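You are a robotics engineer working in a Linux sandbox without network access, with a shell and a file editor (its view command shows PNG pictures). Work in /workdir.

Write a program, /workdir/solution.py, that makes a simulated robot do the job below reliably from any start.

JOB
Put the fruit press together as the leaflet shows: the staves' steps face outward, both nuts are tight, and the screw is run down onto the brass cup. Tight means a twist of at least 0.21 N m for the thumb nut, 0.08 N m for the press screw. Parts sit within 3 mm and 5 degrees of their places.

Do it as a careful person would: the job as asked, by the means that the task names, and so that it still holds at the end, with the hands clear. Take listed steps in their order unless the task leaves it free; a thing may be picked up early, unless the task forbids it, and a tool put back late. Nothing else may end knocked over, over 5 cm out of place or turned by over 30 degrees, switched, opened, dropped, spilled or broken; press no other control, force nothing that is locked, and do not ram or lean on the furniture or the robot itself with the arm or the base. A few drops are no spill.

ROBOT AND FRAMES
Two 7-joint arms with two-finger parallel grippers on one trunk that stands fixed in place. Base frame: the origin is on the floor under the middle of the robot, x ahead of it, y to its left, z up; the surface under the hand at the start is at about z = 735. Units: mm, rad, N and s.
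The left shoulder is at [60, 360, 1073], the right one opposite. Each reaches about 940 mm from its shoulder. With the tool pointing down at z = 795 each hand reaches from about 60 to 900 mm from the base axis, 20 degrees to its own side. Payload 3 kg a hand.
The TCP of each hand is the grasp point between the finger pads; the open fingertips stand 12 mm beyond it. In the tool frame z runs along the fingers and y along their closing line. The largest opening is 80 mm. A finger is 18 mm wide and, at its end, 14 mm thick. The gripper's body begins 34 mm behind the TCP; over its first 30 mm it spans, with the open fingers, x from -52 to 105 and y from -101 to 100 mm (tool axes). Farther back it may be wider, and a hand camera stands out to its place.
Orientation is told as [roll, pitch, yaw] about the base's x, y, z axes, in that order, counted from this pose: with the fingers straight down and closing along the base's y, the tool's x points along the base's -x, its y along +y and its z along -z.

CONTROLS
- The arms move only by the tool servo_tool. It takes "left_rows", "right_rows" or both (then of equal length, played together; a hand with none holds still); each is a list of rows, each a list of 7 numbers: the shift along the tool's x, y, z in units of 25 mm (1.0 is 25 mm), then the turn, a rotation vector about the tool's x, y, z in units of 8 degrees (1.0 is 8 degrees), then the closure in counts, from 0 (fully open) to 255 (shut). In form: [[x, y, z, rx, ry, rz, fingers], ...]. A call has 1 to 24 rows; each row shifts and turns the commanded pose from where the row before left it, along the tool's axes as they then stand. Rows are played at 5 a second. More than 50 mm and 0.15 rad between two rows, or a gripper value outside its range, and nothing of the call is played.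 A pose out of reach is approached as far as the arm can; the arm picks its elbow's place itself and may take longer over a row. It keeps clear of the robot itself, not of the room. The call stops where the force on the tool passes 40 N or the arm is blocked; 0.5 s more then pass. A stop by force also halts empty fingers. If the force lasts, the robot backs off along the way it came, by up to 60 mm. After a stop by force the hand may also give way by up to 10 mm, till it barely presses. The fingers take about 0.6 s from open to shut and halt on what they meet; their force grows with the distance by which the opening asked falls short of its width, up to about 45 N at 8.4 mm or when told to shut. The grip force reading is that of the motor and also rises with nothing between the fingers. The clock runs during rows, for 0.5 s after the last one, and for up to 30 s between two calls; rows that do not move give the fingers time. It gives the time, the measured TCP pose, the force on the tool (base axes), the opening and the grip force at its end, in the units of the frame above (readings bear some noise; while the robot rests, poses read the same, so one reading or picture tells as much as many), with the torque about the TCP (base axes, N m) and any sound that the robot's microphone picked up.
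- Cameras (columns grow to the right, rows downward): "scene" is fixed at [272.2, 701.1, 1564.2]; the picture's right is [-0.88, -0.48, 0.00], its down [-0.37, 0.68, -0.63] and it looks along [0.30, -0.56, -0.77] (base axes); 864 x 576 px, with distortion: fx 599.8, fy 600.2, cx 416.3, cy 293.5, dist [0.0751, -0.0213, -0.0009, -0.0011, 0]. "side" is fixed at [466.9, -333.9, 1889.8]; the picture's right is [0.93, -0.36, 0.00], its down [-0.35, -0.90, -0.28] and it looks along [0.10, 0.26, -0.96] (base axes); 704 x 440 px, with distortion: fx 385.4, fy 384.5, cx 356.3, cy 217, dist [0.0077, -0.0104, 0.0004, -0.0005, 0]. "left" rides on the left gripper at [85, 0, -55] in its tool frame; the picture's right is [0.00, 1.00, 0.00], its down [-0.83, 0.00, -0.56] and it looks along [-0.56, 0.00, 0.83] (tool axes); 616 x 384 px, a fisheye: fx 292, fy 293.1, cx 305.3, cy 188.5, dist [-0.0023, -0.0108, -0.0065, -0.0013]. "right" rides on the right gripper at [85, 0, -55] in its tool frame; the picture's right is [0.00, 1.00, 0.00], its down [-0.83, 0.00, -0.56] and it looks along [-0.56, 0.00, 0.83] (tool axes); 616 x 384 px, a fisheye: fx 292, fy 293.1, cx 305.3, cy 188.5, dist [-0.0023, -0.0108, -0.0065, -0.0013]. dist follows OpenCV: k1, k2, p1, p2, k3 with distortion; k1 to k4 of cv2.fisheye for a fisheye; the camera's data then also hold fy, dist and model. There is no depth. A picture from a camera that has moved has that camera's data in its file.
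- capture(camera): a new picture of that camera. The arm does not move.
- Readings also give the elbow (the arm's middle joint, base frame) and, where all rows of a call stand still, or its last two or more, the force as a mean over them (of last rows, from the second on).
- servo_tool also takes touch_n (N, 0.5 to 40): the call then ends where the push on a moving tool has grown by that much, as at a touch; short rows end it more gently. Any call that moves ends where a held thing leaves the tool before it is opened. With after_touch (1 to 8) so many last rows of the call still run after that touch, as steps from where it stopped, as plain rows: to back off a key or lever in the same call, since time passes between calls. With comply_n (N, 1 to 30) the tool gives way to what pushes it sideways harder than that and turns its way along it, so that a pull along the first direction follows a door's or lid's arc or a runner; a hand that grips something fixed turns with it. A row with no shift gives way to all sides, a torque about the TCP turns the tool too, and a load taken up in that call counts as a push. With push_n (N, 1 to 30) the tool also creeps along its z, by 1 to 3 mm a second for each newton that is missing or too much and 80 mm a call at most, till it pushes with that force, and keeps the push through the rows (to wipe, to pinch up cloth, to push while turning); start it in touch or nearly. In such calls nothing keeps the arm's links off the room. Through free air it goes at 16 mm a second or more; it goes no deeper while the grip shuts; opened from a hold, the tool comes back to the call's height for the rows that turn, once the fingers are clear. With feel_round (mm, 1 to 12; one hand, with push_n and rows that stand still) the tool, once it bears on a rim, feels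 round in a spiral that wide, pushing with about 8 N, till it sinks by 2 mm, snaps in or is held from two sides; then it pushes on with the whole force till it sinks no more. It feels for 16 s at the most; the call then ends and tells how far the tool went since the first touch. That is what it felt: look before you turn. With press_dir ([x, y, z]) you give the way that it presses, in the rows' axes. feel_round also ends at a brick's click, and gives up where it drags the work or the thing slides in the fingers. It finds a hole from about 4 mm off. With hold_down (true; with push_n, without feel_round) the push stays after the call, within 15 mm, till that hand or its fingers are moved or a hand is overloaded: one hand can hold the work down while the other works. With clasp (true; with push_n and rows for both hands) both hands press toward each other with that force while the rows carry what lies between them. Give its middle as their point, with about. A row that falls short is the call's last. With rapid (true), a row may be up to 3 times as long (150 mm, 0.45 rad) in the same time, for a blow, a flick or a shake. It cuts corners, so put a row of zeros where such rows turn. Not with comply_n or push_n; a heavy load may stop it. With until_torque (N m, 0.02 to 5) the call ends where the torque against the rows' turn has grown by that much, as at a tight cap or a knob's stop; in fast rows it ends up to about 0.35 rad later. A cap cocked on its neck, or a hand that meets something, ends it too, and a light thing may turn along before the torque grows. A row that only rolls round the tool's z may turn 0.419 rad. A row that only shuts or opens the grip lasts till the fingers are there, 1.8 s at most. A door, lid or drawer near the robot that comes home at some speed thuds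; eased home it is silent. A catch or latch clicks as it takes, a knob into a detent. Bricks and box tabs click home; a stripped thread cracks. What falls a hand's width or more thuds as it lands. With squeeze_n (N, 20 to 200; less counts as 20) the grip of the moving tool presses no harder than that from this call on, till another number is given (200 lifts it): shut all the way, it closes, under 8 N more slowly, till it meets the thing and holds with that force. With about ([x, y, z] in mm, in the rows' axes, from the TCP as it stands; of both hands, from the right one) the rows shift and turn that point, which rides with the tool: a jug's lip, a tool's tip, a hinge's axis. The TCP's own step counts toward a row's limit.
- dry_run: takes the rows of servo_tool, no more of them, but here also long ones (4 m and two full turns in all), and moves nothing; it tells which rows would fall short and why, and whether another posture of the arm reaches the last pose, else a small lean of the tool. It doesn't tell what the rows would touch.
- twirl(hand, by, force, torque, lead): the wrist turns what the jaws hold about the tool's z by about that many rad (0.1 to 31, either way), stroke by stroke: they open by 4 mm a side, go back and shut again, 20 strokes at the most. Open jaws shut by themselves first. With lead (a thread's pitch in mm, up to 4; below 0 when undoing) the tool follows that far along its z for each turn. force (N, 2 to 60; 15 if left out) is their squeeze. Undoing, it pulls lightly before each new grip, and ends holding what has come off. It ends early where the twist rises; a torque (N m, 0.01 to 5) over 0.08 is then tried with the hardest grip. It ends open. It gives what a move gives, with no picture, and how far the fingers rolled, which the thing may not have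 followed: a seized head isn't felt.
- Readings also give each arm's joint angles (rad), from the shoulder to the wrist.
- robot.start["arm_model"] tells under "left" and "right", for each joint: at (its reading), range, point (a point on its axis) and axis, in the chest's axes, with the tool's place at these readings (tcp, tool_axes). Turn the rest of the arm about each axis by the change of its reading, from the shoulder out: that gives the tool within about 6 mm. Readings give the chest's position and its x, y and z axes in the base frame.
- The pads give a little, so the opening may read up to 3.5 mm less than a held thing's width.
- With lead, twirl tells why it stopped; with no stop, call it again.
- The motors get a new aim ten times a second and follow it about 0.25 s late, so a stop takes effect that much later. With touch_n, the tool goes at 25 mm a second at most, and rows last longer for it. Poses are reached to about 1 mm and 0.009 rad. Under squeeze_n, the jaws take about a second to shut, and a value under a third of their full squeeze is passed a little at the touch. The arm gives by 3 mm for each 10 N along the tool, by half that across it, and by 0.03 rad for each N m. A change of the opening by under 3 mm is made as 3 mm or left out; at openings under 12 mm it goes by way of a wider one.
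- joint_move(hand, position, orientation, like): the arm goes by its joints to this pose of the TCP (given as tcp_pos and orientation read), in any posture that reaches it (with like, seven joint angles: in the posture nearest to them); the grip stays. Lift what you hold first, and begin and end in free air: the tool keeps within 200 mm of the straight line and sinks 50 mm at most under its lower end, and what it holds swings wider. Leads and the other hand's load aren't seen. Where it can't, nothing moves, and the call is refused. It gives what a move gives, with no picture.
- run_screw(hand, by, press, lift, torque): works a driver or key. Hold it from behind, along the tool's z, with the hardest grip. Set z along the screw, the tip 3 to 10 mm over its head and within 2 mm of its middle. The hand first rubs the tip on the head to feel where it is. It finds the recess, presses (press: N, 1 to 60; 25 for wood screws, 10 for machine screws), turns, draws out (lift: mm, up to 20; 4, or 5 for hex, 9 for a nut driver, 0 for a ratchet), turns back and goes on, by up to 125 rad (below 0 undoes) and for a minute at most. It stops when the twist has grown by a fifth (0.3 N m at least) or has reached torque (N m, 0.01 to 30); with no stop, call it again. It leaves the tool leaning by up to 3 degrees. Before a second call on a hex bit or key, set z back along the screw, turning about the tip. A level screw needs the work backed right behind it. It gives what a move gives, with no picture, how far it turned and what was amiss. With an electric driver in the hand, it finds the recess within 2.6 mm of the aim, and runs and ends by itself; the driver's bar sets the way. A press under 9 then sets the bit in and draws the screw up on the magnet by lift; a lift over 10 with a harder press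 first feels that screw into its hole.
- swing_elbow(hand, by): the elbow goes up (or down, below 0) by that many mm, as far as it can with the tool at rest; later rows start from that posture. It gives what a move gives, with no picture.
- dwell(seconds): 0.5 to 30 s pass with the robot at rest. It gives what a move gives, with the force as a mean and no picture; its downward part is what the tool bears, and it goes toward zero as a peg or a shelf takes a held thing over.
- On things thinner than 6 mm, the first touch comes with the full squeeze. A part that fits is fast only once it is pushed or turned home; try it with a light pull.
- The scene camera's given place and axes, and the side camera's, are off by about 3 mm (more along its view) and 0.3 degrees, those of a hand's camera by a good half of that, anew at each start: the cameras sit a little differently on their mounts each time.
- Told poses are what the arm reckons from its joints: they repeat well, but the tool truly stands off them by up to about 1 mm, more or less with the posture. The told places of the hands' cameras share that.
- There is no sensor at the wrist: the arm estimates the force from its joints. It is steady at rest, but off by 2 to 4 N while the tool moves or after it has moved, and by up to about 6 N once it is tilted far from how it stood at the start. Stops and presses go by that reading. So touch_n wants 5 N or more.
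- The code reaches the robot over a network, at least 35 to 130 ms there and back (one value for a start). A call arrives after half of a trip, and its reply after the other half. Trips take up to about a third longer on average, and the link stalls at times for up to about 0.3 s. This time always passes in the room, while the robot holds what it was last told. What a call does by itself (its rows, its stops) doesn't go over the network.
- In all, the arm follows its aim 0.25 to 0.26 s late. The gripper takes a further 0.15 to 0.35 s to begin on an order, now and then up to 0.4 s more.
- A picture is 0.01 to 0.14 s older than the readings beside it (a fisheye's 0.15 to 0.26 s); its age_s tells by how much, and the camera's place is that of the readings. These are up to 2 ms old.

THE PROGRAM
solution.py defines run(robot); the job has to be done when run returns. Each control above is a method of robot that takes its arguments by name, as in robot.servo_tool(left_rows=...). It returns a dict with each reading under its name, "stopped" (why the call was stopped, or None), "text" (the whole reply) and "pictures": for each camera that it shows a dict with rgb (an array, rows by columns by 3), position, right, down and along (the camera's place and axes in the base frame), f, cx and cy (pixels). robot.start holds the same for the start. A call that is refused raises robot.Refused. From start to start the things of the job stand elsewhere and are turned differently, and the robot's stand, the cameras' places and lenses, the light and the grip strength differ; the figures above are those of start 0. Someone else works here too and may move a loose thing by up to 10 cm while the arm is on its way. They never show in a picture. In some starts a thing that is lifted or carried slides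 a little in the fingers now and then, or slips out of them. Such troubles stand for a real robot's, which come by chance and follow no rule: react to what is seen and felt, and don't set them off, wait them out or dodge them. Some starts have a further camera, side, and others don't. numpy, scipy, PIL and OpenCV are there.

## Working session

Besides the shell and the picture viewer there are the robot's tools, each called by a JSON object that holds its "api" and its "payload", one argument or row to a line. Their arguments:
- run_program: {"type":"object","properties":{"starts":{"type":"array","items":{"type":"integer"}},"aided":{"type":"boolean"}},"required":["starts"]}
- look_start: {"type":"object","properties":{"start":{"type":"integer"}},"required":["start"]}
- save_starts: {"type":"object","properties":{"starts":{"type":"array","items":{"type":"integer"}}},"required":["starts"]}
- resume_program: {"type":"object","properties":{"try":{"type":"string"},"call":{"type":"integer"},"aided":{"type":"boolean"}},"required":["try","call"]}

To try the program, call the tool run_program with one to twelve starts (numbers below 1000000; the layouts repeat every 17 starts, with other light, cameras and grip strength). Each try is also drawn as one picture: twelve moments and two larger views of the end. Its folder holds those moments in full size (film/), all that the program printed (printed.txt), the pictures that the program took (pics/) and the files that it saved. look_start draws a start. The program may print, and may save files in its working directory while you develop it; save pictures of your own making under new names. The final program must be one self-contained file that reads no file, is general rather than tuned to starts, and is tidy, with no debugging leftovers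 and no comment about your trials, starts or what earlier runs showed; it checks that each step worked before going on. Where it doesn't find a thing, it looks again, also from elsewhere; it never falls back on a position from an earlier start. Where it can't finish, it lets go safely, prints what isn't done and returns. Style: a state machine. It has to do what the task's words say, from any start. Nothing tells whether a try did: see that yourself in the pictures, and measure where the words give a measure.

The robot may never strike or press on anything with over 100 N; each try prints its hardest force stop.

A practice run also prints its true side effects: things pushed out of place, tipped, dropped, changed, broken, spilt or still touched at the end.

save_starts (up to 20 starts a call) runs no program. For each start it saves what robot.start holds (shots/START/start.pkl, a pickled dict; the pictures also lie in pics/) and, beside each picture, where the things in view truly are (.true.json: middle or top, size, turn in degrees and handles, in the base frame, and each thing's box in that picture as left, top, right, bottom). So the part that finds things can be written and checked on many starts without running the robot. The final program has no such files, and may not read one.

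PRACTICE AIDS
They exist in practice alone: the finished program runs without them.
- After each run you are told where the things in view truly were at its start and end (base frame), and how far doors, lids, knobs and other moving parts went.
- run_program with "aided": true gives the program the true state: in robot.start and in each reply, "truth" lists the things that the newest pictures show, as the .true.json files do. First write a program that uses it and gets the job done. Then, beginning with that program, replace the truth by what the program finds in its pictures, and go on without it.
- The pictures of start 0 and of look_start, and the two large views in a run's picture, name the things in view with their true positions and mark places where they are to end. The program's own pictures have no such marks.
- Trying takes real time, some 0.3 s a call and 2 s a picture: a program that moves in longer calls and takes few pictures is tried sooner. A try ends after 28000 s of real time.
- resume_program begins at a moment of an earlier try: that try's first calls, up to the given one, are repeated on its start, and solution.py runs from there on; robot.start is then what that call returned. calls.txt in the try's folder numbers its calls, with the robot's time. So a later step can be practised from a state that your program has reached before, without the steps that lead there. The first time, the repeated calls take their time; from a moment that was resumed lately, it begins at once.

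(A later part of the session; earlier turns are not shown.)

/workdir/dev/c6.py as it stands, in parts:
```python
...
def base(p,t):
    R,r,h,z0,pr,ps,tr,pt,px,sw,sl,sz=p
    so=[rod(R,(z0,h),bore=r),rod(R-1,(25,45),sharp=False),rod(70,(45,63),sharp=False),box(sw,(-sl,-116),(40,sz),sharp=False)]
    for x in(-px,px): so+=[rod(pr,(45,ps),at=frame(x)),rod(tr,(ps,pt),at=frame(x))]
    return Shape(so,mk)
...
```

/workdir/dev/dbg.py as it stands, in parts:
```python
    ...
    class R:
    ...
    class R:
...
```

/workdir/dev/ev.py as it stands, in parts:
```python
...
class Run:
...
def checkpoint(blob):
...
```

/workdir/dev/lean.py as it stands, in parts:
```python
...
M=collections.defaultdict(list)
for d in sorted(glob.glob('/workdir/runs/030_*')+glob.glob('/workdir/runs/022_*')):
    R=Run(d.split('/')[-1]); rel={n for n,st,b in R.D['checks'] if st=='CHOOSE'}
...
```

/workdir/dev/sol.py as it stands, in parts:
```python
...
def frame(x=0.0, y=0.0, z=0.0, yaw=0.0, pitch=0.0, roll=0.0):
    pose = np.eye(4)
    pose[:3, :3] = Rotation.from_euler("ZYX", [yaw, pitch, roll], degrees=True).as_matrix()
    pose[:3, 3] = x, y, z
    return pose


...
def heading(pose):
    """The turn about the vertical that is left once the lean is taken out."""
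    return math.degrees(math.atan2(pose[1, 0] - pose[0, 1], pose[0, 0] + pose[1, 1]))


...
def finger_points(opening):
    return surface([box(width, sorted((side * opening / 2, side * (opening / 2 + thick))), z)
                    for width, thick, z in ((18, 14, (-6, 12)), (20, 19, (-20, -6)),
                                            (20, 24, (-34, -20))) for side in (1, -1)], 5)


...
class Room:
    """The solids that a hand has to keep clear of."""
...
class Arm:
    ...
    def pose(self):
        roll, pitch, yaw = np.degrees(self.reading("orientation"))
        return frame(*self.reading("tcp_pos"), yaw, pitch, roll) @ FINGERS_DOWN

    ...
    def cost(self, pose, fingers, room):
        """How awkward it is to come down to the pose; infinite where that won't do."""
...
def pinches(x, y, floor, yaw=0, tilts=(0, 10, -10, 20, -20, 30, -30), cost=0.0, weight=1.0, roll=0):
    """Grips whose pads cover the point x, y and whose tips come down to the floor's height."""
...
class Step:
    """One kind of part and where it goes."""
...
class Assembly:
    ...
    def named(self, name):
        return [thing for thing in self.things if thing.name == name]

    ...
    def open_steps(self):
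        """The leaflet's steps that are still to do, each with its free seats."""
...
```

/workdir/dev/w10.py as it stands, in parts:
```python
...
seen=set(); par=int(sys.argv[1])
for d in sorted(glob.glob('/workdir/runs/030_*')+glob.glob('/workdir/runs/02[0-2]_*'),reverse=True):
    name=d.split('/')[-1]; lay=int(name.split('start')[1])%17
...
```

```bash
cd /workdir; sed -n 395,545p runs/036_start67/log.txt | cut -c1-260
```

```text
===== beam right grip [0.0 0.0 17.0 0.0 0.0 0.0] () seat [0 0 172 0 0 180]
REACH after #266 cpu 67
  #267 t510 r 21  [758.1 -448.3 796.9 51.6 -0.2 -0.1] F[-3.2 -1.7 0.6] Tz -0.11 w 45.8  
    @268 beam m0.78 [-0.1 0.2 0.0 0.0 0.0 0.1] -> [757.5 -448.3 735.0 51.6]
GRASP after #269 cpu 68
  #270 t513 r 11 touch_n=8 [757.6 -447.8 751.6 51.6 -0.1 -0.1] F[-1.5 -1.9 -0.9] Tz -0.17 w 45.8  
    @271 beam m0.71 [0.2 -0.1 0.0 0.0 0.0 -0.0] -> [757.6 -448.3 735.0 51.5]
  #272 t515 r 1  [757.5 -447.9 751.5 51.6 0.0 0.1] F[-1.7 -1.8 -0.3] Tz -0.3 w 29.9  
CARRY after #272 cpu 68
  #273 t516 r 4  [758.0 -448.4 775.4 51.6 0.0 0.2] F[-2.3 -1.2 -4.3] Tz -0.18 w 29.9  
  #274 t521 r 21  [593.7 -84.6 980.5 92.0 -0.0 -0.4] F[-2.2 0.6 -2.9] Tz -0.07 w 29.9  
ALIGN after #274 cpu 68
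  #276 t523 r 4  [540.4 -94.4 980.4 92.0 -0.0 -0.4] F[-1.9 -0.9 -3.4] Tz -0.18 w 29.9  
    @277 beam(held) m0.49 [0.4 -0.1 -0.5 0.0 -0.1 0.1] -> [0.4 -0.1 -0.5 0.0 -0.1 0.1]
    @277 base m0.80 [-0.1 -0.3 0.1 0.0 0.0 0.1] -> [592.5 -84.3 734.8 -87.8]
INSERT after #277 cpu 68
  #278 t527 r 17 touch_n=10 [593.0 -83.4 959.6 92.0 -0.2 0.1] F[-0.7 -1.6 -3.5] Tz -0.07 w 29.9  
  #279 t530 r 16 touch_n=6 [592.8 -83.9 923.7 92.5 0.3 0.2] F[-3.7 -1.8 -2.8] Tz -0.14 w 29.9  stopped in row 16 (right hand): TOUCH
RELEASE after #279 cpu 68
  #280 t532 r 1  [592.8 -83.9 923.9 92.5 0.3 0.2] F[-3.4 -1.7 -0.6] Tz -0.11 w 45.8  
  #281 t533 r 5  [592.2 -83.7 968.3 92.5 0.3 0.2] F[-0.9 -0.8 -0.2] Tz -0.1 w 45.8  
CHECK after #281 cpu 68
    @282 beam m0.74 [-0.2 0.4 0.1 -0.4 0.0 0.0] -> [592.4 -84.5 907.3 92.5]
CHOOSE after #282 cpu 68
===== nut right grip [0.0 0.0 14.0 0.0 0.0 0.0] () seat [98 0 190 0 0 180]
REACH after #282 cpu 69
  #283 t539 r 18  [588.4 -521.1 794.3 19.9 -0.2 -0.1] F[-0.4 -0.3 0.4] Tz 0.0 w 45.8  
    @284 nut m0.82 [-0.6 -0.0 0.0 0.0 0.0 -0.6] -> [587.3 -521.2 735.0 19.4]
GRASP after #285 cpu 69
  #286 t542 r 12 touch_n=8 [587.8 -521.6 749.3 19.3 0.3 -0.1] F[-2.2 -0.1 1.5] Tz -0.1 w 45.8  
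    @287 nut m0.70 [0.4 0.1 0.0 0.0 0.0 0.1] -> [587.6 -521.0 735.0 19.5]
  #288 t544 r 1  [587.7 -521.5 749.3 19.4 0.3 -0.1] F[-2.3 -0.1 1.5] Tz -0.08 w 30.4  
CARRY after #288 cpu 69
  #289 t545 r 4  [587.8 -521.3 773.7 19.4 0.3 -0.1] F[-1.2 0.6 1.8] Tz -0.05 w 30.4  
  #290 t550 r 19  [596.6 -181.6 970.0 92.0 0.1 0.1] F[-2.0 -0.9 0.3] Tz -0.16 w 30.4  
ALIGN after #290 cpu 70
  #292 t551 r 5  [589.1 -189.2 975.7 92.0 0.1 0.2] F[-1.4 -1.7 0.3] Tz -0.09 w 30.4  
    @293 nut(held) m0.57 [0.1 -0.0 0.0 0.3 0.2 0.1] -> [0.1 -0.0 0.0 0.3 0.2 0.1]
    @293 base m0.69 [0.2 0.4 -0.1 0.0 0.0 -0.1] -> [592.9 -84.5 734.7 -87.8]
INSERT after #293 cpu 70
  #294 t554 r 8 touch_n=10 [596.5 -182.5 957.1 92.4 0.3 -0.3] F[-2.0 -1.7 -0.2] Tz -0.04 w 30.4  
  #295 t555 r 7 touch_n=6 [596.4 -182.2 946.6 92.4 0.4 -0.3] F[-2.1 -1.2 0.8] Tz 0.0 w 30.4  stopped in row 6 (right hand): TOUCH
TIGHTEN after #295 cpu 70
  #296 t623 r twirl by=31 lead=1.25 torque=0.3 [596.0 -182.6 943.0 -77.8 0.7 -0.3] F[-1.2 -0.8 1.7] Tz -0.07 w 47.6  fingers rolled: 18.675|strokes: 7
  #297 t690 r twirl by=31 lead=1.25 torque=0.3 [596.7 -182.4 938.4 -78.0 0.7 -0.5] F[-2.4 -1.6 1.2] Tz -0.23 w 48.1  fingers rolled: 15.708|strokes: 6
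  #298 t726 r twirl by=31 lead=1.25 torque=0.3 [596.0 -182.4 937.7 73.5 -0.3 0.2] F[-2.2 -0.6 0.2] Tz -0.05 w 47.0  fingers rolled: 3.211|strokes: 4|stopped: the twist at the wrist rose to the torque asked for
  #299 t727 r 2  [596.0 -182.4 937.7 71.6 -0.3 0.2] F[-2.3 -1.3 0.5] Tz -0.14 w 47.0  
  #300 t728 r 2  [596.0 -182.4 937.7 70.1 -0.3 0.2] F[-2.5 -1.6 0.8] Tz -0.19 w 47.0  
  #301 t729 r 2  [596.1 -182.4 937.7 68.3 -0.3 0.2] F[-1.9 -1.3 0.8] Tz -0.1 w 47.0  
  #302 t730 r 2  [596.1 -182.5 937.7 66.9 -0.3 0.2] F[-1.9 -1.6 1.5] Tz -0.1 w 47.0  
  #303 t731 r 2  [596.1 -182.5 937.8 65.1 -0.3 0.2] F[-1.8 -1.3 1.0] Tz -0.08 w 47.0  
  #304 t732 r 1  [596.0 -182.5 937.8 65.1 -0.2 0.2] F[-2.9 -1.7 1.4] Tz -0.06 w 30.4  
  #305 t733 r 2  [596.0 -182.5 937.8 64.2 -0.1 0.2] F[0.2 -1.0 0.7] Tz 0.08 w 30.4  
  #306 t734 r 2  [596.0 -182.5 937.8 62.8 -0.2 0.6] F[-1.3 -2.7 1.4] Tz 0.08 w 30.4  
  #307 t735 r 2  [596.1 -182.5 937.8 61.3 -0.2 0.4] F[-1.2 -2.8 1.8] Tz 0.15 w 30.7  
  #308 t736 r 2  [596.1 -182.5 937.7 59.7 -0.3 0.1] F[-2.4 -1.5 1.9] Tz 0.57 w 30.7  
RELEASE after #308 cpu 70
  #309 t737 r 1  [596.0 -182.5 937.7 58.6 -0.3 0.1] F[-1.3 -0.9 0.5] Tz -0.09 w 46.7  
  #310 t738 r 5  [595.5 -182.4 983.1 58.6 -0.3 0.1] F[-1.9 -0.9 -0.8] Tz -0.09 w 46.7  
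CHECK after #310 cpu 70
    @311 nut m0.49 [-0.3 0.2 1.3 0.3 -0.5 0.0] -> [595.8 -182.9 925.0 59.6]
CHOOSE after #311 cpu 70
===== nut right grip [-1.0 0.0 15.4 0.0 0.0 -10.0] () seat [-98 0 190 0 0 180]
REACH after #311 cpu 71
  #312 t744 r 16  [358.6 -451.9 796.2 3.7 -0.2 -10.0] F[-1.7 -2.3 2.3] Tz -0.08 w 46.7  
    @313 nut m0.78 [-0.7 0.1 0.0 0.0 0.0 1.7] -> [357.8 -450.5 735.0 5.2]
GRASP after #314 cpu 71
  #315 t747 r 12 touch_n=8 [357.2 -450.0 750.6 5.2 -0.2 -10.0] F[-1.2 -0.5 1.7] Tz -0.01 w 46.7  
    @316 nut m0.35 [0.4 0.2 0.0 0.0 0.0 -0.2] -> [358.1 -450.2 735.0 5.0]
  #317 t749 r 1  [357.2 -450.1 750.6 5.2 -0.2 -10.0] F[-1.2 -0.6 1.7] Tz 0.01 w 31.0  
CARRY after #317 cpu 71
  #318 t750 r 4  [357.0 -450.5 774.3 5.2 -0.2 -10.0] F[-2.9 -1.2 1.2] Tz -0.06 w 31.0  
  #319 t754 r 19  [589.5 11.7 973.3 92.1 0.1 -9.9] F[-0.6 -1.5 -0.8] Tz -0.14 w 31.0  
ALIGN after #319 cpu 71
  #321 t756 r 3  [581.9 3.5 977.8 92.1 0.1 -9.9] F[-0.6 -2.8 -0.3] Tz -0.08 w 31.0  
    @322 nut(held) m0.68 [0.1 -0.1 0.1 -0.4 -0.0 0.1] -> [0.1 -0.1 0.1 -0.4 -0.0 0.1]
    @322 base m0.79 [0.5 -0.4 0.0 0.0 0.0 -0.2] -> [592.5 -85.0 734.7 -88.1]
INSERT after #322 cpu 71
  #323 t758 r 8 touch_n=10 [589.6 12.0 958.9 92.2 -0.4 -10.1] F[-2.6 -1.3 1.3] Tz -0.11 w 31.0  
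  #324 t760 r 8 touch_n=6 [589.0 12.2 948.0 92.2 -0.3 -10.1] F[-1.1 -1.9 2.1] Tz -0.1 w 31.0  stopped in row 7 (right hand): TOUCH
RELEASE after #324 cpu 71
  #325 t761 r 1  [589.0 12.2 948.0 92.2 -0.3 -10.1] F[-1.4 -1.9 1.9] Tz -0.11 w 47.0  
  #326 t763 r 5  [588.6 12.3 993.3 91.7 -0.5 -10.1] F[-1.1 -2.4 0.6] Tz -0.12 w 47.0  
CHECK after #326 cpu 71
    @327 nut m0.65 [0.2 0.0 -0.3 -0.1 0.1 -0.3] -> [589.0 13.5 932.2 91.8]
CHOOSE after #327 cpu 71
===== nut right grip [0.0 0.0 14.0 0.0 0.0 0.0] () seat [-98 0 190 0 0 180]
REACH after #327 cpu 71
  #328 t764 r 4  [589.3 13.1 991.5 92.0 0.0 0.0] F[-0.5 -2.5 -0.2] Tz -0.12 w 47.0  
    @329 nut m0.69 [0.1 -0.1 0.0 -0.0 -0.0 -0.1] -> [589.0 13.5 932.2 91.8]
GRASP after #330 cpu 72
  #331 t767 r 12 touch_n=8 [589.2 14.4 946.3 92.0 0.0 0.0] F[-2.1 -2.1 0.3] Tz -0.07 w 47.0  
    @332 nut m0.47 [0.3 -0.2 0.0 0.0 0.0 0.1] -> [589.2 13.9 932.2 91.9]
  #333 t769 r 1  [589.1 14.3 946.3 91.6 0.0 0.0] F[-2.2 -1.8 -0.1] Tz -0.12 w 31.0  
TIGHTEN after #333 cpu 72
  #334 t836 r twirl by=31 lead=1.25 torque=0.3 [588.6 13.1 942.0 -69.0 0.8 0.4] F[-2.3 -2.4 1.0] Tz -0.08 w 48.4  fingers rolled: 18.5|strokes: 7
  #335 t902 r twirl by=31 lead=1.25 torque=0.3 [588.6 13.5 937.8 -69.8 0.1 0.1] F[-1.4 -2.1 1.3] Tz -0.06 w 48.4  fingers rolled: 15.708|strokes: 6
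  #336 t964 r twirl by=31 lead=1.25 torque=0.3 [594.6 20.3 938.5 76.5 -0.0 0.2] F[-2.2 -1.1 -0.8] Tz -0.1 w 80.0  fingers rolled: 4.555|strokes: 4|stopped: the twist at the wrist rose to the torque asked for
  #337 t964 r 2  [594.7 20.2 938.5 75.1 0.0 0.2] F[-1.8 -1.4 -0.5] Tz -0.13 w 46.1  
  #338 t965 r 2  [594.7 20.1 938.5 73.4 -0.0 0.2] F[-1.8 -1.4 0.1] Tz -0.2 w 46.1  
  #339 t966 r 2  [594.7 20.1 938.4 71.6 0.0 0.2] F[-1.5 -1.7 -0.7] Tz -0.14 w 46.1  
  #340 t967 r 2  [594.7 20.1 938.5 70.2 -0.0 0.2] F[-1.1 -1.5 -0.8] Tz -0.07 w 46.1  
  #341 t968 r 2  [594.7 20.1 938.5 68.4 0.0 0.2] F[-1.3 -1.7 -0.2] Tz 0.01 w 46.1  
  #342 t970 r 1  [594.3 20.3 938.5 68.4 0.0 0.2] F[-1.1 -1.3 0.0] Tz 0.02 w 30.7  
  #343 t971 r 2  [594.2 20.3 938.5 67.5 0.0 0.2] F[1.1 -0.6 -0.3] Tz 0.34 w 30.7  
  #344 t972 r 2  [594.2 20.4 938.5 65.8 -0.0 0.1] F[-0.5 -1.3 -0.5] Tz 0.42 w 30.7  
  #345 t973 r 2  [594.1 20.4 938.5 64.2 0.0 0.1] F[-0.2 -1.2 -0.7] Tz 0.35 w 30.7  
RELEASE after #345 cpu 72
  #346 t974 r 1  [595.1 20.7 938.5 63.7 0.0 0.1] F[-0.6 -2.5 -0.2] Tz 0.05 w 46.7  
  #347 t976 r 5  [594.9 20.9 983.4 63.7 0.0 0.1] F[-1.1 -1.7 1.0] Tz -0.07 w 46.7  
CHECK after #347 cpu 72
    @348 nut m0.62 [3.0 0.1 0.8 0.3 0.3 -0.1] -> [595.3 23.1 925.3 64.1]
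  !!! the nut does not sit in its place
RECOVER after #348 cpu 72
  #349 t976 r 1  [594.9 20.9 983.1 63.7 0.0 0.1] F[-1.1 -1.7 1.0] Tz -0.06 w 46.7  
  #350 t978 r 5  [594.2 20.5 1028.5 63.7 0.0 0.1] F[-0.1 -1.5 0.8] Tz -0.02 w 46.7  
CHOOSE after #350 cpu 72
===== nut left grip [0.0 0.0 14.0 0.0 0.0 0.0] () seat [-98 0 190 0 0 0]
REACH after #350 cpu 72
  #351 t982 r 16  [400.5 -560.2 1130.7 -0.0 -0.1 -0.2] F[-0.5 -1.1 -0.3] Tz -0.11 w 46.7  
  #352 t985 l 15  [595.4 22.6 984.3 -85.8 -0.6 -0.2] F[1.0 -0.4 2.1] Tz 0.07 w 46.7 q3 53 
    @353 nut m0.68 [0.7 0.5 0.0 -0.0 -0.0 -0.2] -> [595.8 22.5 925.3 -86.1]
GRASP after #354 cpu 72
  #355 t988 l 12 touch_n=8 [596.0 23.0 939.9 -86.2 -0.5 -0.2] F[1.7 -0.9 1.2] Tz 0.11 w 46.7 q3 49 
    @356 nut m0.46 [-0.5 0.3 0.0 0.0 0.0 -0.5] -> [596.1 23.1 925.3 -86.6]
  #357 t990 l 1  [596.0 23.0 940.0 -86.3 -0.4 -0.2] F[0.1 -0.7 1.2] Tz -0.04 w 31.0 q3 49 
TIGHTEN after #357 cpu 72
  #358 t1004 l twirl by=31 lead=1.25 torque=0.3 [596.0 22.7 939.8 -101.6 0.0 -0.2] F[1.2 -0.5 0.2] Tz 0.05 w 48.1 q3 51 fingers rolled: 0.035|strokes: 2|stopped: the twist at the wrist rose to the torque asked for
  #359 t1004 l 2  [596.0 22.6 939.9 -103.5 -0.0 -0.2] F[0.2 -0.5 0.7] Tz 0.06 w 48.1 q3 52 
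  #360 t1005 l 2  [596.0 22.6 940.0 -104.8 -0.0 -0.2] F[0.6 0.2 1.0] Tz -0.11 w 48.1 q3 52 
  #361 t1006 l 2  [595.9 22.5 940.0 -106.7 0.1 -0.2] F[-0.3 -1.9 1.2] Tz 0.03 w 48.1 q3 52 
  #362 t1007 l 2  [595.7 22.6 940.0 -108.0 0.1 -0.2] F[-0.1 -0.7 1.5] Tz 0.0 w 48.1 q3 52 
  #363 t1008 l 2  [595.6 22.5 940.1 -109.7 0.1 -0.2] F[0.4 0.5 1.7] Tz 0.03 w 48.1 q3 52 
  #364 t1010 l 1  [595.6 22.4 940.0 -109.6 0.0 -0.2] F[-3.4 4.5 4.7] Tz 0.06 w 30.4 q3 52 
  #365 t1011 l 2  [595.6 22.4 940.0 -110.7 0.0 -0.2] F[-3.1 2.2 2.8] Tz 0.32 w 30.4 q3 53 
  #366 t1012 l 2  [595.6 22.5 940.0 -112.2 0.0 -0.2] F[-1.8 1.3 1.1] Tz 0.3 w 30.4 q3 53 
  #367 t1013 l 2  [595.6 22.5 939.9 -113.9 0.0 -0.2] F[3.2 -4.5 1.3] Tz 0.51 w 30.4 q3 53 
  #368 t1014 l 2  [595.6 22.6 939.9 -115.4 0.0 -0.2] F[1.6 -2.3 0.0] Tz 0.39 w 30.7 q3 53 
  #369 t1015 l 2  [595.6 22.7 939.9 -117.1 0.0 -0.2] F[1.0 -1.1 1.3] Tz 0.42 w 30.7 q3 54 
  #370 t1016 l 2  [595.7 22.7 939.9 -118.5 -0.0 -0.2] F[3.4 -3.0 1.3] Tz 0.59 w 30.7 q3 54 
RELEASE after #370 cpu 72
  #371 t1017 l 1  [595.7 22.7 939.9 -118.5 -0.0 -0.2] F[0.0 0.8 1.9] Tz -0.01 w 46.7 q3 54 
  #372 t1019 l 5  [596.3 22.8 984.8 -119.4 0.0 -0.2] F[-0.1 -0.2 2.2] Tz -0.01 w 46.7 q3 57 
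CHECK after #372 cpu 73
    @373 nut m0.67 [-0.4 0.1 -0.9 0.1 0.1 -3.9] -> [595.9 22.9 925.0 -122.4]
  !!! the nut does not sit in its place
RECOVER after #373 cpu 73
  #374 t1020 l 1  [596.4 22.8 984.7 -119.4 0.0 -0.2] F[-0.3 -0.3 2.3] Tz -0.01 w 46.7 q3 57 
  #375 t1021 l 5  [596.1 22.9 1029.9 -119.4 0.0 -0.2] F[-0.9 1.0 0.7] Tz -0.12 w 46.7 q3 59 
CHOOSE after #375 cpu 73
===== nut left grip [0.0 0.0 14.0 0.0 0.0 0.0] () seat [-98 0 190 0 0 0]
```

```bash
cd /workdir; ls runs/036_start67 | head -20; grep -n "twirl" runs/036_start67/calls.txt | head -8 | cut -c1-400; cat runs/036_start67/printed.txt | head -30; grep -h "twirl" runs/0[23]*/log.txt | grep -c "w 80"; grep -h "twirl" runs/0[23]*/log.txt | wc -l;  grep "twirl" runs/0[23]*/log.txt | grep "w 80" | cut -c1-250
```

```text
calls.txt
events.pkl
film
film.png
log.txt
pics
printed.txt
solution.py
296:296 622.6 s twirl
297:297 689.7 s twirl
298:298 726.1 s twirl
334:334 836.0 s twirl
335:335 901.9 s twirl
336:336 963.5 s twirl
358:358 1003.5 s twirl
382:382 1041.2 s twirl
The nut is tight: 0.69 N m
The nut is tight: 0.45 N m
CHECK: the nut does not sit in its place
The nut is tight: 0.60 N m
CHECK: the nut does not sit in its place
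The nut is tight: 0.54 N m
CHECK: the nut does not sit in its place
The nut is tight: 0.50 N m
CHECK: the nut does not sit in its place
The nut is tight: 0.64 N m
CHECK: the nut does not sit in its place
The nut is tight: 0.62 N m
CHECK: the nut does not sit in its place
The nut is tight: 0.64 N m
CHECK: the nut does not sit in its place
The nut is tight: 0.62 N m
CHECK: the nut does not sit in its place
The nut is tight: 0.61 N m
CHECK: the nut does not sit in its place
The nut is tight: 0.77 N m
CHECK: the nut does not sit in its place
The nut is tight: 0.69 N m
CHECK: the nut does not sit in its place
The nut is tight: 0.50 N m
CHECK: the nut does not sit in its place
Not done: nut, screw
time 1505.1 cpu 78
1
253
runs/036_start67/log.txt:  #336 t964 r twirl by=31 lead=1.25 torque=0.3 [594.6 20.3 938.5 76.5 -0.0 0.2] F[-2.2 -1.1 -0.8] Tz -0.1 w 80.0  fingers rolled: 4.555|strokes: 4|stopped: the twist at the wrist rose to the torque asked for
```

```bash
cd /workdir; n=$(grep -n "===== screw" runs/036_start70/log.txt | head -1 | cut -d: -f1); tail -n +$n runs/036_start70/log.txt | grep -v " [lr] 2  \[" | grep -E "@|!!!|=====|^[A-Z]|feel|touch" | cut -c1-230 | head -90
```

```text
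===== screw right grip [0.0 0.0 112.0 0.0 0.0 0.0] () seat [0 0 -32 0 0 180]
REACH after #372 cpu 77
    @374 screw m0.66 [-1.3 -0.1 0.0 0.0 0.0 0.1] -> [573.0 -386.5 735.0 88.8]
GRASP after #375 cpu 77
  #376 t998 r 12 touch_n=8 [573.5 -386.2 846.3 88.8 -0.2 -0.2] F[-1.7 -0.4 1.6] Tz 0.03 w 39.6  
    @377 screw m0.66 [-1.0 0.2 0.0 0.0 0.0 0.0] -> [572.8 -387.5 735.0 88.8]
CARRY after #378 cpu 77
ALIGN after #380 cpu 77
    @383 screw(held) m0.31 [-0.8 0.2 2.3 0.3 -1.4 0.2] -> [-0.8 0.2 2.3 0.3 -1.4 0.2]
    @383 screw(held) m0.33 [-0.2 -0.0 0.1 -0.9 -0.1 0.1] -> [-0.9 0.2 2.4 -0.6 -1.5 0.2]
    @383 beam m0.77 [0.5 0.3 0.1 0.0 -0.0 -0.1] -> [665.9 -64.9 907.2 170.0]
INSERT after #383 cpu 81
  #384 t1012 r 8 touch_n=10 [666.0 -64.1 1050.8 -10.0 0.1 1.6] F[-1.8 -1.5 -1.1] Tz 0.11 w 22.8  
  #385 t1016 r 17 touch_n=6 [665.5 -64.5 1012.8 -9.5 0.2 1.5] F[-0.6 0.9 -1.5] Tz 0.17 w 22.8  stopped in row 16 (right hand): TOUCH
  #386 t1018 r 5 touch_n=6 [665.5 -64.5 1012.8 -10.0 0.2 1.5] F[-1.0 1.0 0.5] Tz 0.17 w 22.8  stopped in row 4 (right hand): TOUCH
  #387 t1022 r 2 push_n=8 feel_round=3 [665.5 -64.5 1012.7 -10.0 0.2 1.4] F[-2.1 0.0 1.4] Tz 0.17 w 22.8  the right tool went since the first touch: [0.0, 0.0, 0.0]|stopped in row 2 (right hand): it sank and bears again, or is hel
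  !!! the screw did not go in
RECOVER after #387 cpu 81
CARRY after #387 cpu 81
ALIGN after #389 cpu 81
    @392 screw(held) m0.35 [0.5 -0.2 3.6 0.3 -1.2 -0.1] -> [-0.4 0.0 5.9 0.6 -2.5 0.1]
    @392 screw(held) m0.35 [0.0 0.0 0.0 -0.0 0.0 -0.0] -> [-0.4 0.0 5.9 0.6 -2.5 0.1]
    @392 beam m0.79 [0.2 -0.3 0.1 0.0 0.0 0.1] -> [665.8 -64.6 907.4 170.1]
INSERT after #392 cpu 85
  #393 t1032 r 8 touch_n=10 [666.0 -64.8 1055.2 -9.9 0.7 2.7] F[-0.6 -0.3 -0.8] Tz 0.11 w 22.8  
  #394 t1036 r 17 touch_n=6 [665.5 -64.7 1012.8 -9.4 0.6 2.7] F[-1.4 -1.5 0.6] Tz 0.01 w 22.8  stopped in row 17 (right hand): TOUCH
DRIVE after #394 cpu 85
  #399 t1043 r 7 touch_n=8 [664.9 -64.4 1013.4 165.5 -0.2 0.1] F[-1.5 -0.6 1.7] Tz 0.04 w 32.9  
  #405 t1054 r 7 touch_n=8 [665.4 -63.7 1010.7 172.3 0.2 0.1] F[-1.7 -0.3 0.2] Tz 0.14 w 32.9  
  #411 t1065 r 7 touch_n=8 [665.9 -64.6 1009.0 172.0 0.0 0.1] F[-1.3 0.7 1.3] Tz 0.05 w 32.9  
  #417 t1076 r 7 touch_n=8 [665.2 -64.5 1006.6 170.5 0.0 -0.2] F[-0.7 -0.1 0.9] Tz 0.0 w 32.9  
  #423 t1088 r 7 touch_n=8 [665.4 -64.6 1003.9 169.5 0.2 -0.2] F[-1.0 -0.6 0.2] Tz 0.27 w 32.9  
  #429 t1099 r 7 touch_n=8 [665.4 -64.2 1002.3 169.1 0.2 0.1] F[-1.2 0.0 0.7] Tz 0.12 w 32.9  
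  #435 t1110 r 7 touch_n=8 [665.7 -64.9 1001.3 169.2 0.1 0.0] F[-1.3 0.5 0.8] Tz 0.16 w 32.9  
  #441 t1121 r 7 touch_n=8 [665.5 -63.9 999.4 168.3 0.2 -0.3] F[-1.4 0.0 1.1] Tz 0.07 w 32.9  
  #447 t1132 r 7 touch_n=8 [665.3 -64.8 997.2 168.7 -0.1 -0.2] F[-0.9 -1.0 0.4] Tz -0.02 w 32.9  
  #454 t1152 r 7 touch_n=8 [665.6 -64.4 995.4 164.4 -0.1 0.2] F[-1.6 -1.0 0.4] Tz 0.06 w 32.9  
RELEASE after #460 cpu 85
CHECK after #462 cpu 85
    @463 screw m0.56 [-2.1 0.5 -1.8 0.5 0.8 15.7] -> [669.8 -65.9 873.9 -1.0]
  !!! the screw does not sit in its place
RECOVER after #463 cpu 86
CHOOSE after #465 cpu 86
===== screw right grip [0.0 0.0 112.0 0.0 0.0 0.0] () seat [0 0 -32 0 0 180]
REACH after #465 cpu 86
    @467 screw m0.57 [-0.2 0.1 0.0 -0.0 -0.0 -0.6] -> [669.7 -65.8 873.9 -1.6]
GRASP after #468 cpu 86
  #469 t1177 r 12 touch_n=8 [666.5 -65.5 985.4 -1.4 -0.4 -2.2] F[-0.9 -0.7 0.6] Tz 0.16 w 39.8  
    @470 screw m0.42 [1.1 0.5 0.0 0.0 -0.0 -0.3] -> [670.8 -65.3 874.0 -1.9]
DRIVE after #471 cpu 86
RELEASE after #491 cpu 86
CHECK after #493 cpu 86
    @494 screw m0.56 [-1.7 -1.1 0.2 0.1 1.2 38.1] -> [668.0 -65.7 874.0 -1.3]
CHOOSE after #494 cpu 87
INSPECT after #494 cpu 87
    @501 base m0.73 [-0.5 -0.3 0.0 0.0 0.0 -0.0] -> [665.4 -64.7 734.8 -10.0]
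    @501 wide hoop m0.48 [-0.6 -0.6 -0.5 0.0 0.0 -0.0] -> [666.8 -65.7 798.1 80.0]
    @501 narrow hoop m0.60 [-1.5 0.5 0.2 0.0 0.0 -0.0] -> [664.7 -66.5 862.1 79.6]
    @501 plate m0.61 [0.1 -1.0 0.3 0.0 -0.0 0.0] -> [665.0 -63.6 798.5 25.1]
    @501 cup m0.65 [-0.5 0.0 -0.3 0.0 0.0 0.0] -> [664.4 -63.6 857.9 135.2]
    @501 beam m0.74 [-0.4 0.0 -0.4 0.0 -0.0 0.0] -> [665.7 -64.9 907.0 170.0]
    @501 nut m0.62 [1.0 -0.5 -0.4 -0.0 0.0 -0.0] -> [569.0 -48.0 925.0 -9.1]
    @501 nut m0.65 [0.1 -0.1 0.4 0.0 -0.0 0.0] -> [762.0 -81.4 924.9 47.8]
    @501 screw m0.56 [-0.1 0.9 1.0 0.0 0.0 0.0] -> [667.4 -65.0 875.0 -1.3]
```

```bash
cd /workdir; cat dev/ev.py | head -60; grep -h "===== beam" runs/03[06]_*/log.txt runs/02[0-2]_*/log.txt | sort | uniq -c | sort -rn | head -30
```

```text
from dv import *
import sys, os
class Run:
    def __init__(s,name):
        s.dir=glob.glob(f'/workdir/runs/{name}*')[0] if '_' in name else None
        if os.path.isdir(f'/workdir/runs/{name}'): s.dir=f'/workdir/runs/{name}'
        s.D=pickle.load(open(s.dir+'/events.pkl','rb')); s.events=s.D['events']
        pics=[f for f in sorted(glob.glob(s.dir+'/pics/*.png'),key=lambda f:int(f.split('/')[-1].split('_')[0])) if '/000_' not in f]
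        looks=s.D.get('looks')
        if looks is None:
            caps=[int(l.split()[0]) for l in open(s.dir+'/calls.txt') if 'capture' in l]; s.pic=dict(zip(caps,pics)); s.looks={}
        else:
            s.looks={l['n']:l for l in looks}; s.pic=dict(zip([l['n'] for l in looks],pics[-len(looks):]))
    def view(s,n,e=None):
        e=s.looks.get(n) or e; f=s.pic[n]
        d=json.load(open(f.replace('.png','.json'))); d['rgb']=cv2.imread(f)[:,:,::-1].copy()
        return View(d,e['pose'],Mount(s.D['mounts'][e['side']].copy()),e['w'])
    def case(s,e,which='after'):
        v=s.view(e['n'][0],e)
        mk=lambda name,pose,held:Thing(name,SHAPES[name].moved(inv(e['grip'])) if held else SHAPES[name],pose,held)
        t=mk(e['name'],e[which],e['held']); others=[mk(n,p,False) for n,p in e['things']]
        if e['load'] and not e['held']: others.append(mk(*e['load'],True))
        return v,t,others
    def at(s,n,name=None): return [e for e in s.events if e['n'][0]==n and name in(None,e['name'])]
if __name__=='__main__':
    R=Run(sys.argv[1]); ims=[]
    for a in sys.argv[2:]:
        n,*o=a.split(':'); o=o+['']*3
        if o[0]=='raw':
            im=cv2.imread(R.pic[int(n)]); ims.append(cv2.resize(im[:,116:500],(500,500))); continue
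        e=R.at(int(n))[int(o[0] or 0)]; v,t,others=R.case(e,'before' if o[1]=='b' else 'after')
        ims.append(show(v,[t],others,size=500,gain=1.6)); cv2.putText(ims[-1],f"{n} {t.name} {e['m']:.2f}",(5,18),0,.6,(255,255,255),2)
    c=min(3,len(ims)); ims+=[ims[0]*0]*(-len(ims)%c)
    cv2.imwrite('/workdir/out/a.png',np.vstack([np.hstack(ims[i:i+c]) for i in range(0,len(ims),c)]))
def checkpoint(blob):
    import io,zlib
    d={'shape'+k:v for k,v in SHAPES.items()}; d.update({k:v for k,v in vars(sol).items() if isinstance(v,type)})
    for s in STEPS:
        d['step'+s.name]=s; d.update({'grip%s%d'%(s.name,i):g for i,g in enumerate(s.grips)})
    class U(pickle.Unpickler):
        def persistent_load(self,k): return d.get(k)
    A=Assembly.__new__(Assembly); A.__dict__.update(U(io.BytesIO(zlib.decompress(blob))).load()); return A
      9 ===== beam right grip [0.0 0.0 17.0 0.0 0.0 0.0] () seat [0 0 172 0 0 180]
      5 ===== beam right grip [0.0 0.0 17.0 0.0 0.0 0.0] 0 seat [0 0 172 0 0 180]
      4 ===== beam right grip [-1.0 0.0 18.4 0.0 0.0 -10.0] () seat [0 0 172 0 0 180]
      2 ===== beam right grip [51.0 0.0 18.4 0.0 0.0 10.0] () seat [0 0 172 0 0 180]
      2 ===== beam right grip [2.1 0.0 19.4 0.0 0.0 20.0] () seat [0 0 172 0 0 180]
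      2 ===== beam right grip [-52.1 0.0 21.9 0.0 0.0 -20.0] 9 seat [0 0 172 0 0 180]
      2 ===== beam right grip [-50.0 0.0 17.0 0.0 0.0 0.0] 0 seat [0 0 172 0 0 180]
      2 ===== beam right grip [-26.0 0.0 18.4 0.0 0.0 -10.0] 0 seat [0 0 172 0 0 180]
      2 ===== beam right grip [-25.0 0.0 17.0 0.0 0.0 0.0] 0 seat [0 0 172 0 0 0]
      2 ===== beam right grip [-1.0 0.0 18.4 0.0 0.0 -10.0] 0 seat [0 0 172 0 0 180]
      1 ===== beam right grip [70.0 5.0 9.0 179.9 90.0 -0.0] ('beam', 1, 0) seat [591 22 750 2 126 127]
      1 ===== beam right grip [67.5 0.6 32.3 158.4 -0.0 -25.0] ('beam', 'drag', 1) seat [816 -332 735 0 0 -83]
      1 ===== beam right grip [52.1 0.0 19.4 0.0 0.0 20.0] () seat [0 0 172 0 0 180]
      1 ===== beam right grip [51.0 0.0 18.4 0.0 0.0 10.0] 0 seat [0 0 172 0 0 180]
      1 ===== beam right grip [27.1 0.0 21.9 0.0 0.0 20.0] -9 seat [0 0 172 0 0 180]
      1 ===== beam right grip [27.1 0.0 21.9 0.0 0.0 20.0] () seat [0 0 172 0 0 180]
      1 ===== beam right grip [26.0 0.0 18.4 0.0 0.0 10.0] 0 seat [0 0 172 0 0 180]
      1 ===== beam right grip [26.0 0.0 18.4 0.0 0.0 10.0] () seat [0 0 172 0 0 180]
      1 ===== beam right grip [2.1 0.0 19.4 0.0 0.0 20.0] 0 seat [0 0 172 0 0 180]
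      1 ===== beam right grip [1.0 0.0 18.4 0.0 0.0 10.0] () seat [0 0 172 0 0 180]
      1 ===== beam right grip [0.0 0.0 29.5 75.0 0.0 0.0] () seat [0 0 172 0 0 0]
      1 ===== beam right grip [0.0 0.0 29.5 150.0 0.0 0.0] () seat [0 0 172 0 0 0]
      1 ===== beam right grip [0.0 0.0 29.5 135.0 0.0 0.0] () seat [0 0 172 0 0 0]
      1 ===== beam right grip [0.0 0.0 29.5 105.0 0.0 0.0] () seat [0 0 172 0 0 180]
      1 ===== beam right grip [0.0 0.0 29.5 105.0 0.0 0.0] () seat [0 0 172 0 0 0]
      1 ===== beam right grip [-52.1 0.0 21.9 0.0 0.0 -20.0] () seat [0 0 172 0 0 180]
      1 ===== beam right grip [-52.1 0.0 19.4 0.0 0.0 -20.0] 0 seat [0 0 172 0 0 180]
      1 ===== beam right grip [-52.1 0.0 19.4 0.0 0.0 -20.0] () seat [0 0 172 0 0 180]
      1 ===== beam right grip [-51.0 0.0 20.9 0.0 0.0 -10.0] 9 seat [0 0 172 0 0 180]
      1 ===== beam right grip [-22.0 0.0 19.9 0.0 0.0 30.0] 0 seat [0 0 172 0 0 180]
```

```bash
cd /workdir/dev; cat > w12.py <<'EOF'
from ev import *
import sys,collections
seen=set()
for d in sorted(glob.glob('/workdir/runs/036_*')+glob.glob('/workdir/runs/030_*')+glob.glob('/workdir/runs/02[0-2]_*'),reverse=True):
    name=d.split('/')[-1]; lay=int(name.split('start')[1])%17
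    if lay in seen: continue
    try: R=Run(name)
    except Exception: continue
    A=None
    for n,st,blob in R.D['checks']:
        if st=='CHOOSE':
            try: B=checkpoint(blob)
            except Exception: continue
            if B.open_steps() and B.open_steps()[0].name=='beam': A=B; break
    if not A: continue
    seen.add(lay)
    step=A.open_steps()[0]; part,=A.named('beam'); base,=A.named('base')
    f=finger_points(step.opening); room=Room([t for t in A.things if t is not part])
    grips=[g for x in (0,-12,12,-25,25,-38,38,-50,50) for roll in (0,9,-9) for g in [replace(h,kind=(x,roll)) for h in pinches(x,0,7.5 if roll else 5,cost=abs(roll)/2,roll=roll)]]
    grips+=[replace(g,kind=('bush',0)) for yaw in range(15,180,15) for g in pinches(0,0,17.5,yaw)]
    grips=Step('beam','base',[],0,0,grips).grips
    best={}
    for arm in A.arms:
        for g in grips:
            pk=min(arm.cost(part.pose@frame(yaw=t)@g.approach,f,room) for t in (0,180))
            if pk==math.inf: continue
            pt=min(arm.cost(base.pose@step.seats[0]@frame(yaw=t)@g.pose,f,room) for t in (0,180))
            k=g.kind[0]; c=pk+pt+g.cost
            if c<best.get(k,(1e9,))[0]: best[k]=(c,arm.side[0],pk,pt)
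    print('%2d'%lay,name,np.r_[part.pose[:2,3],heading(part.pose)].round(),' '.join('%s:%s%.0f/%.0f=%.0f'%(k,v[1],v[2],v[3],v[0]) for k,v in best.items()),flush=True)
EOF
python3 w12.py
```

```text
12 036_start80 [ 837. -214.   97.] 0:r605/1=607 -12:r411/1=415 12:r308/1=310 25:r138/8=152 -38:r106/1=113 38:r26/4=37 -50:r17/1=23 50:r18/1=24 bush:r134/1=138
11 036_start79 [ 684. -290.   93.] 0:r21/1=28 -12:r31/1=37 12:r14/2=22 -25:r12/1=17 25:r2/8=16 -38:r1/1=7 38:r2/1=8 -50:r1/1=2 50:r1/1=3 bush:r1/1=2
10 036_start78 [ 840. -221.  176.] 0:r2/1=3 -12:r1/1=2 12:r3/1=4 -25:r1/1=2 25:r3/1=4 -38:r1/1=2 38:r2/2=4 -50:r1/1=2 50:r2/2=4 bush:r1/1=3
 8 036_start76 [ 725. -439.   87.] 0:r1/1=6 -12:r1/1=6 12:r3/1=5 -25:r3/1=4 25:r3/1=3 -38:r2/1=2 38:r1/1=2 -50:r2/1=2 50:r1/1=2 bush:r1/1=1
 6 036_start74 [ 832. -444.   89.] 0:r4/1=4 -12:r3/1=4 12:r3/1=4 -25:r4/1=4 25:r3/1=4 -38:r4/1=5 38:r3/1=4 -50:r4/1=4 50:r3/1=4 bush:r1/1=2
 4 036_start72 [ 780. -256.   89.] 0:r29/1=37 -12:r24/1=30 12:r19/1=25 -25:r17/1=22 25:r10/1=16 -38:r8/1=13 38:r6/1=12 -50:r6/1=11 50:r5/1=10 bush:r1/1=2
 3 036_start71 [ 682. -388.  116.] 0:r1/1=3 -12:r1/1=2 12:r1/1=3 -25:r1/1=2 25:r1/2=3 -38:r1/1=2 38:r1/2=3 -50:r1/1=2 50:r1/3=4 bush:r1/1=2
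 2 036_start70 [ 698. -426.  100.] 0:r2/1=4 -12:r1/1=3 12:r2/1=3 -25:r1/1=2 25:r1/1=2 -38:r1/1=2 38:r1/1=2 -50:r1/1=2 50:r1/1=2 bush:r1/1=1
 1 036_start69 [ 892. -485.  164.] 0:r3/1=10 -12:r6/1=8 12:r3/1=9 -25:r6/1=8 25:r2/1=8 -38:r2/1=8 38:r2/1=8 -50:r2/1=8 50:r3/1=8 bush:r2/1=5
 0 036_start68 [ 754. -401.  108.] 0:r1/1=7 -12:r1/1=6 12:r1/1=7 -25:r1/1=6 25:r3/1=6 -38:r2/1=3 38:r2/1=3 -50:r1/1=2 50:r1/1=2 bush:r1/1=1
16 036_start67 [ 758. -448.   51.] 0:r1/1=1 -12:r1/1=1 12:r1/1=1 -25:r1/1=1 25:r1/1=1 -38:r1/1=1 38:r1/1=1 -50:r1/1=1 50:r1/1=1 bush:r1/1=1
15 036_start66 [ 578. -340.  103.] bush:r1/1=1 0:r1/0=6 -12:r1/0=6 12:r1/0=6 -25:r1/0=6 25:r2/1=5 -38:r1/0=2 38:r2/1=2 -50:r1/0=1 50:r1/0=2
14 030_start65 [ 794. -369.   75.] 0:r1/1=2 -12:r1/1=2 12:r1/1=2 -25:r1/1=2 25:r1/1=2 -38:r1/1=2 38:r2/1=3 -50:r1/1=2 50:r2/1=3 bush:r1/1=1
13 030_start64 [ 709. -414.   68.] 0:r1/1=1 -12:r1/1=2 12:r1/1=1 -25:r1/1=2 25:r1/1=1 -38:r1/1=3 38:r1/1=1 -50:r2/1=3 50:r1/1=1 bush:r1/0=1
 9 030_start60 [ 783. -114.   98.] 0:r18/1=20 -12:r11/1=11 12:r2/2=11 -25:r10/1=11 25:r2/1=8 -38:r1/1=7 38:r2/1=8 -50:r1/1=7 50:r2/1=8 bush:r2/1=3
 7 030_start58 [ 676. -213.   81.] -12:r1/1=1 -50:r1/1=1 50:r1/1=1 bush:r1/1=1 0:r1/1=1 12:r1/1=1 -25:r1/1=1 25:r1/1=1 -38:r1/1=1 38:r1/1=1
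 5 030_start56 [ 710. -484.   87.] 0:r1/1=2 -12:r1/1=2 12:r1/1=2 -25:r1/1=2 25:r1/1=2 -38:r1/1=2 38:r1/1=1 -50:r1/1=2 50:r1/1=2 bush:r1/1=1
```

```bash
cd /workdir; for f in runs/02[0-2]_*/log.txt runs/03[06]_*/log.txt; do awk -v f=$f '/===== beam/{on=1; g=$5" "$6" "$7" "$8" "$9" "$10; s=s" {"g"}"} /===== nut/{on=0} on&&/!!!/{s=s" ["$0"]"} on&&/feel_round/{s=s" FEEL"} END{print f, s}' $f; done | sed 's/  !!! //g; s/runs.//; s/.log.txt//' | grep -E "\[the|FEEL" | cut -c1-420
```

```text
020_start29  {[-52.1 0.0 21.9 0.0 0.0 -20.0]} [the beam has slid in the fingers]
021_start43  {[27.1 0.0 21.9 0.0 0.0 20.0]} [the beam has slipped out of the fingers] {[-51.0 0.0 20.9 0.0 0.0 -10.0]} [the beam has slid in the fingers]
022_start46  {[-52.1 0.0 21.9 0.0 0.0 -20.0]} [the beam has slid in the fingers]
022_start48  {[0.0 0.0 17.0 0.0 0.0 0.0]} [the beam has slipped out of the fingers] {[-1.0 0.0 18.4 0.0 0.0 -10.0]}
030_start62  {[-52.1 0.0 19.4 0.0 0.0 -20.0]} [the beam has slid in the fingers] [the beam did not go in] [the beam has slid in the fingers] [the beam has slid in the fingers] FEEL [the beam did not go in] FEEL [the beam did not go in] FEEL {[52.1 0.0 19.4 0.0 0.0 20.0]} [the beam is not where it was] {[51.0 0.0 18.4 0.0 0.0 10.0]} [the beam has slid in the fingers] [the beam has slid in the fingers] [the beam has sl
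030_start63  {[-52.1 0.0 21.9 0.0 0.0 -20.0]} [the beam has slipped out of the fingers] {[70.0 5.0 9.0 179.9 90.0 -0.0]}
036_start68  {[0.0 0.0 29.5 105.0 0.0 0.0]} [the beam has slipped out of the fingers] {[-0.3 1.0 30.9 105.0 -0.0 10.0]}
036_start69  {[-2.6 -1.5 32.4 30.0 0.0 -30.0]} FEEL [the beam did not go in] FEEL [the beam is not where it was] {[0.0 0.0 17.0 0.0 0.0 0.0]} [the beam has slipped out of the fingers] {[1.0 0.0 18.4 0.0 0.0 10.0]} FEEL [the beam is not where it was] {[-1.0 0.0 18.4 0.0 0.0 -10.0]} FEEL [the beam is not where it was] {[2.1 0.0 19.4 0.0 0.0 20.0]} [the base is not where it was]
036_start76  {[0.0 0.0 29.5 150.0 0.0 0.0]} [the beam is not where it was]
036_start79  {[-0.7 0.7 30.9 135.0 -0.0 10.0]} FEEL [the beam did not go in] FEEL [the beam did not go in] FEEL [the beam did not go in] FEEL [the beam did not go in] {[0.0 0.0 29.5 135.0 0.0 0.0]}
036_start80  {[67.5 0.6 32.3 158.4 -0.0 -25.0]} [the beam had to be dragged out of a corner] {[0.0 0.0 17.0 0.0 0.0 0.0]}
```

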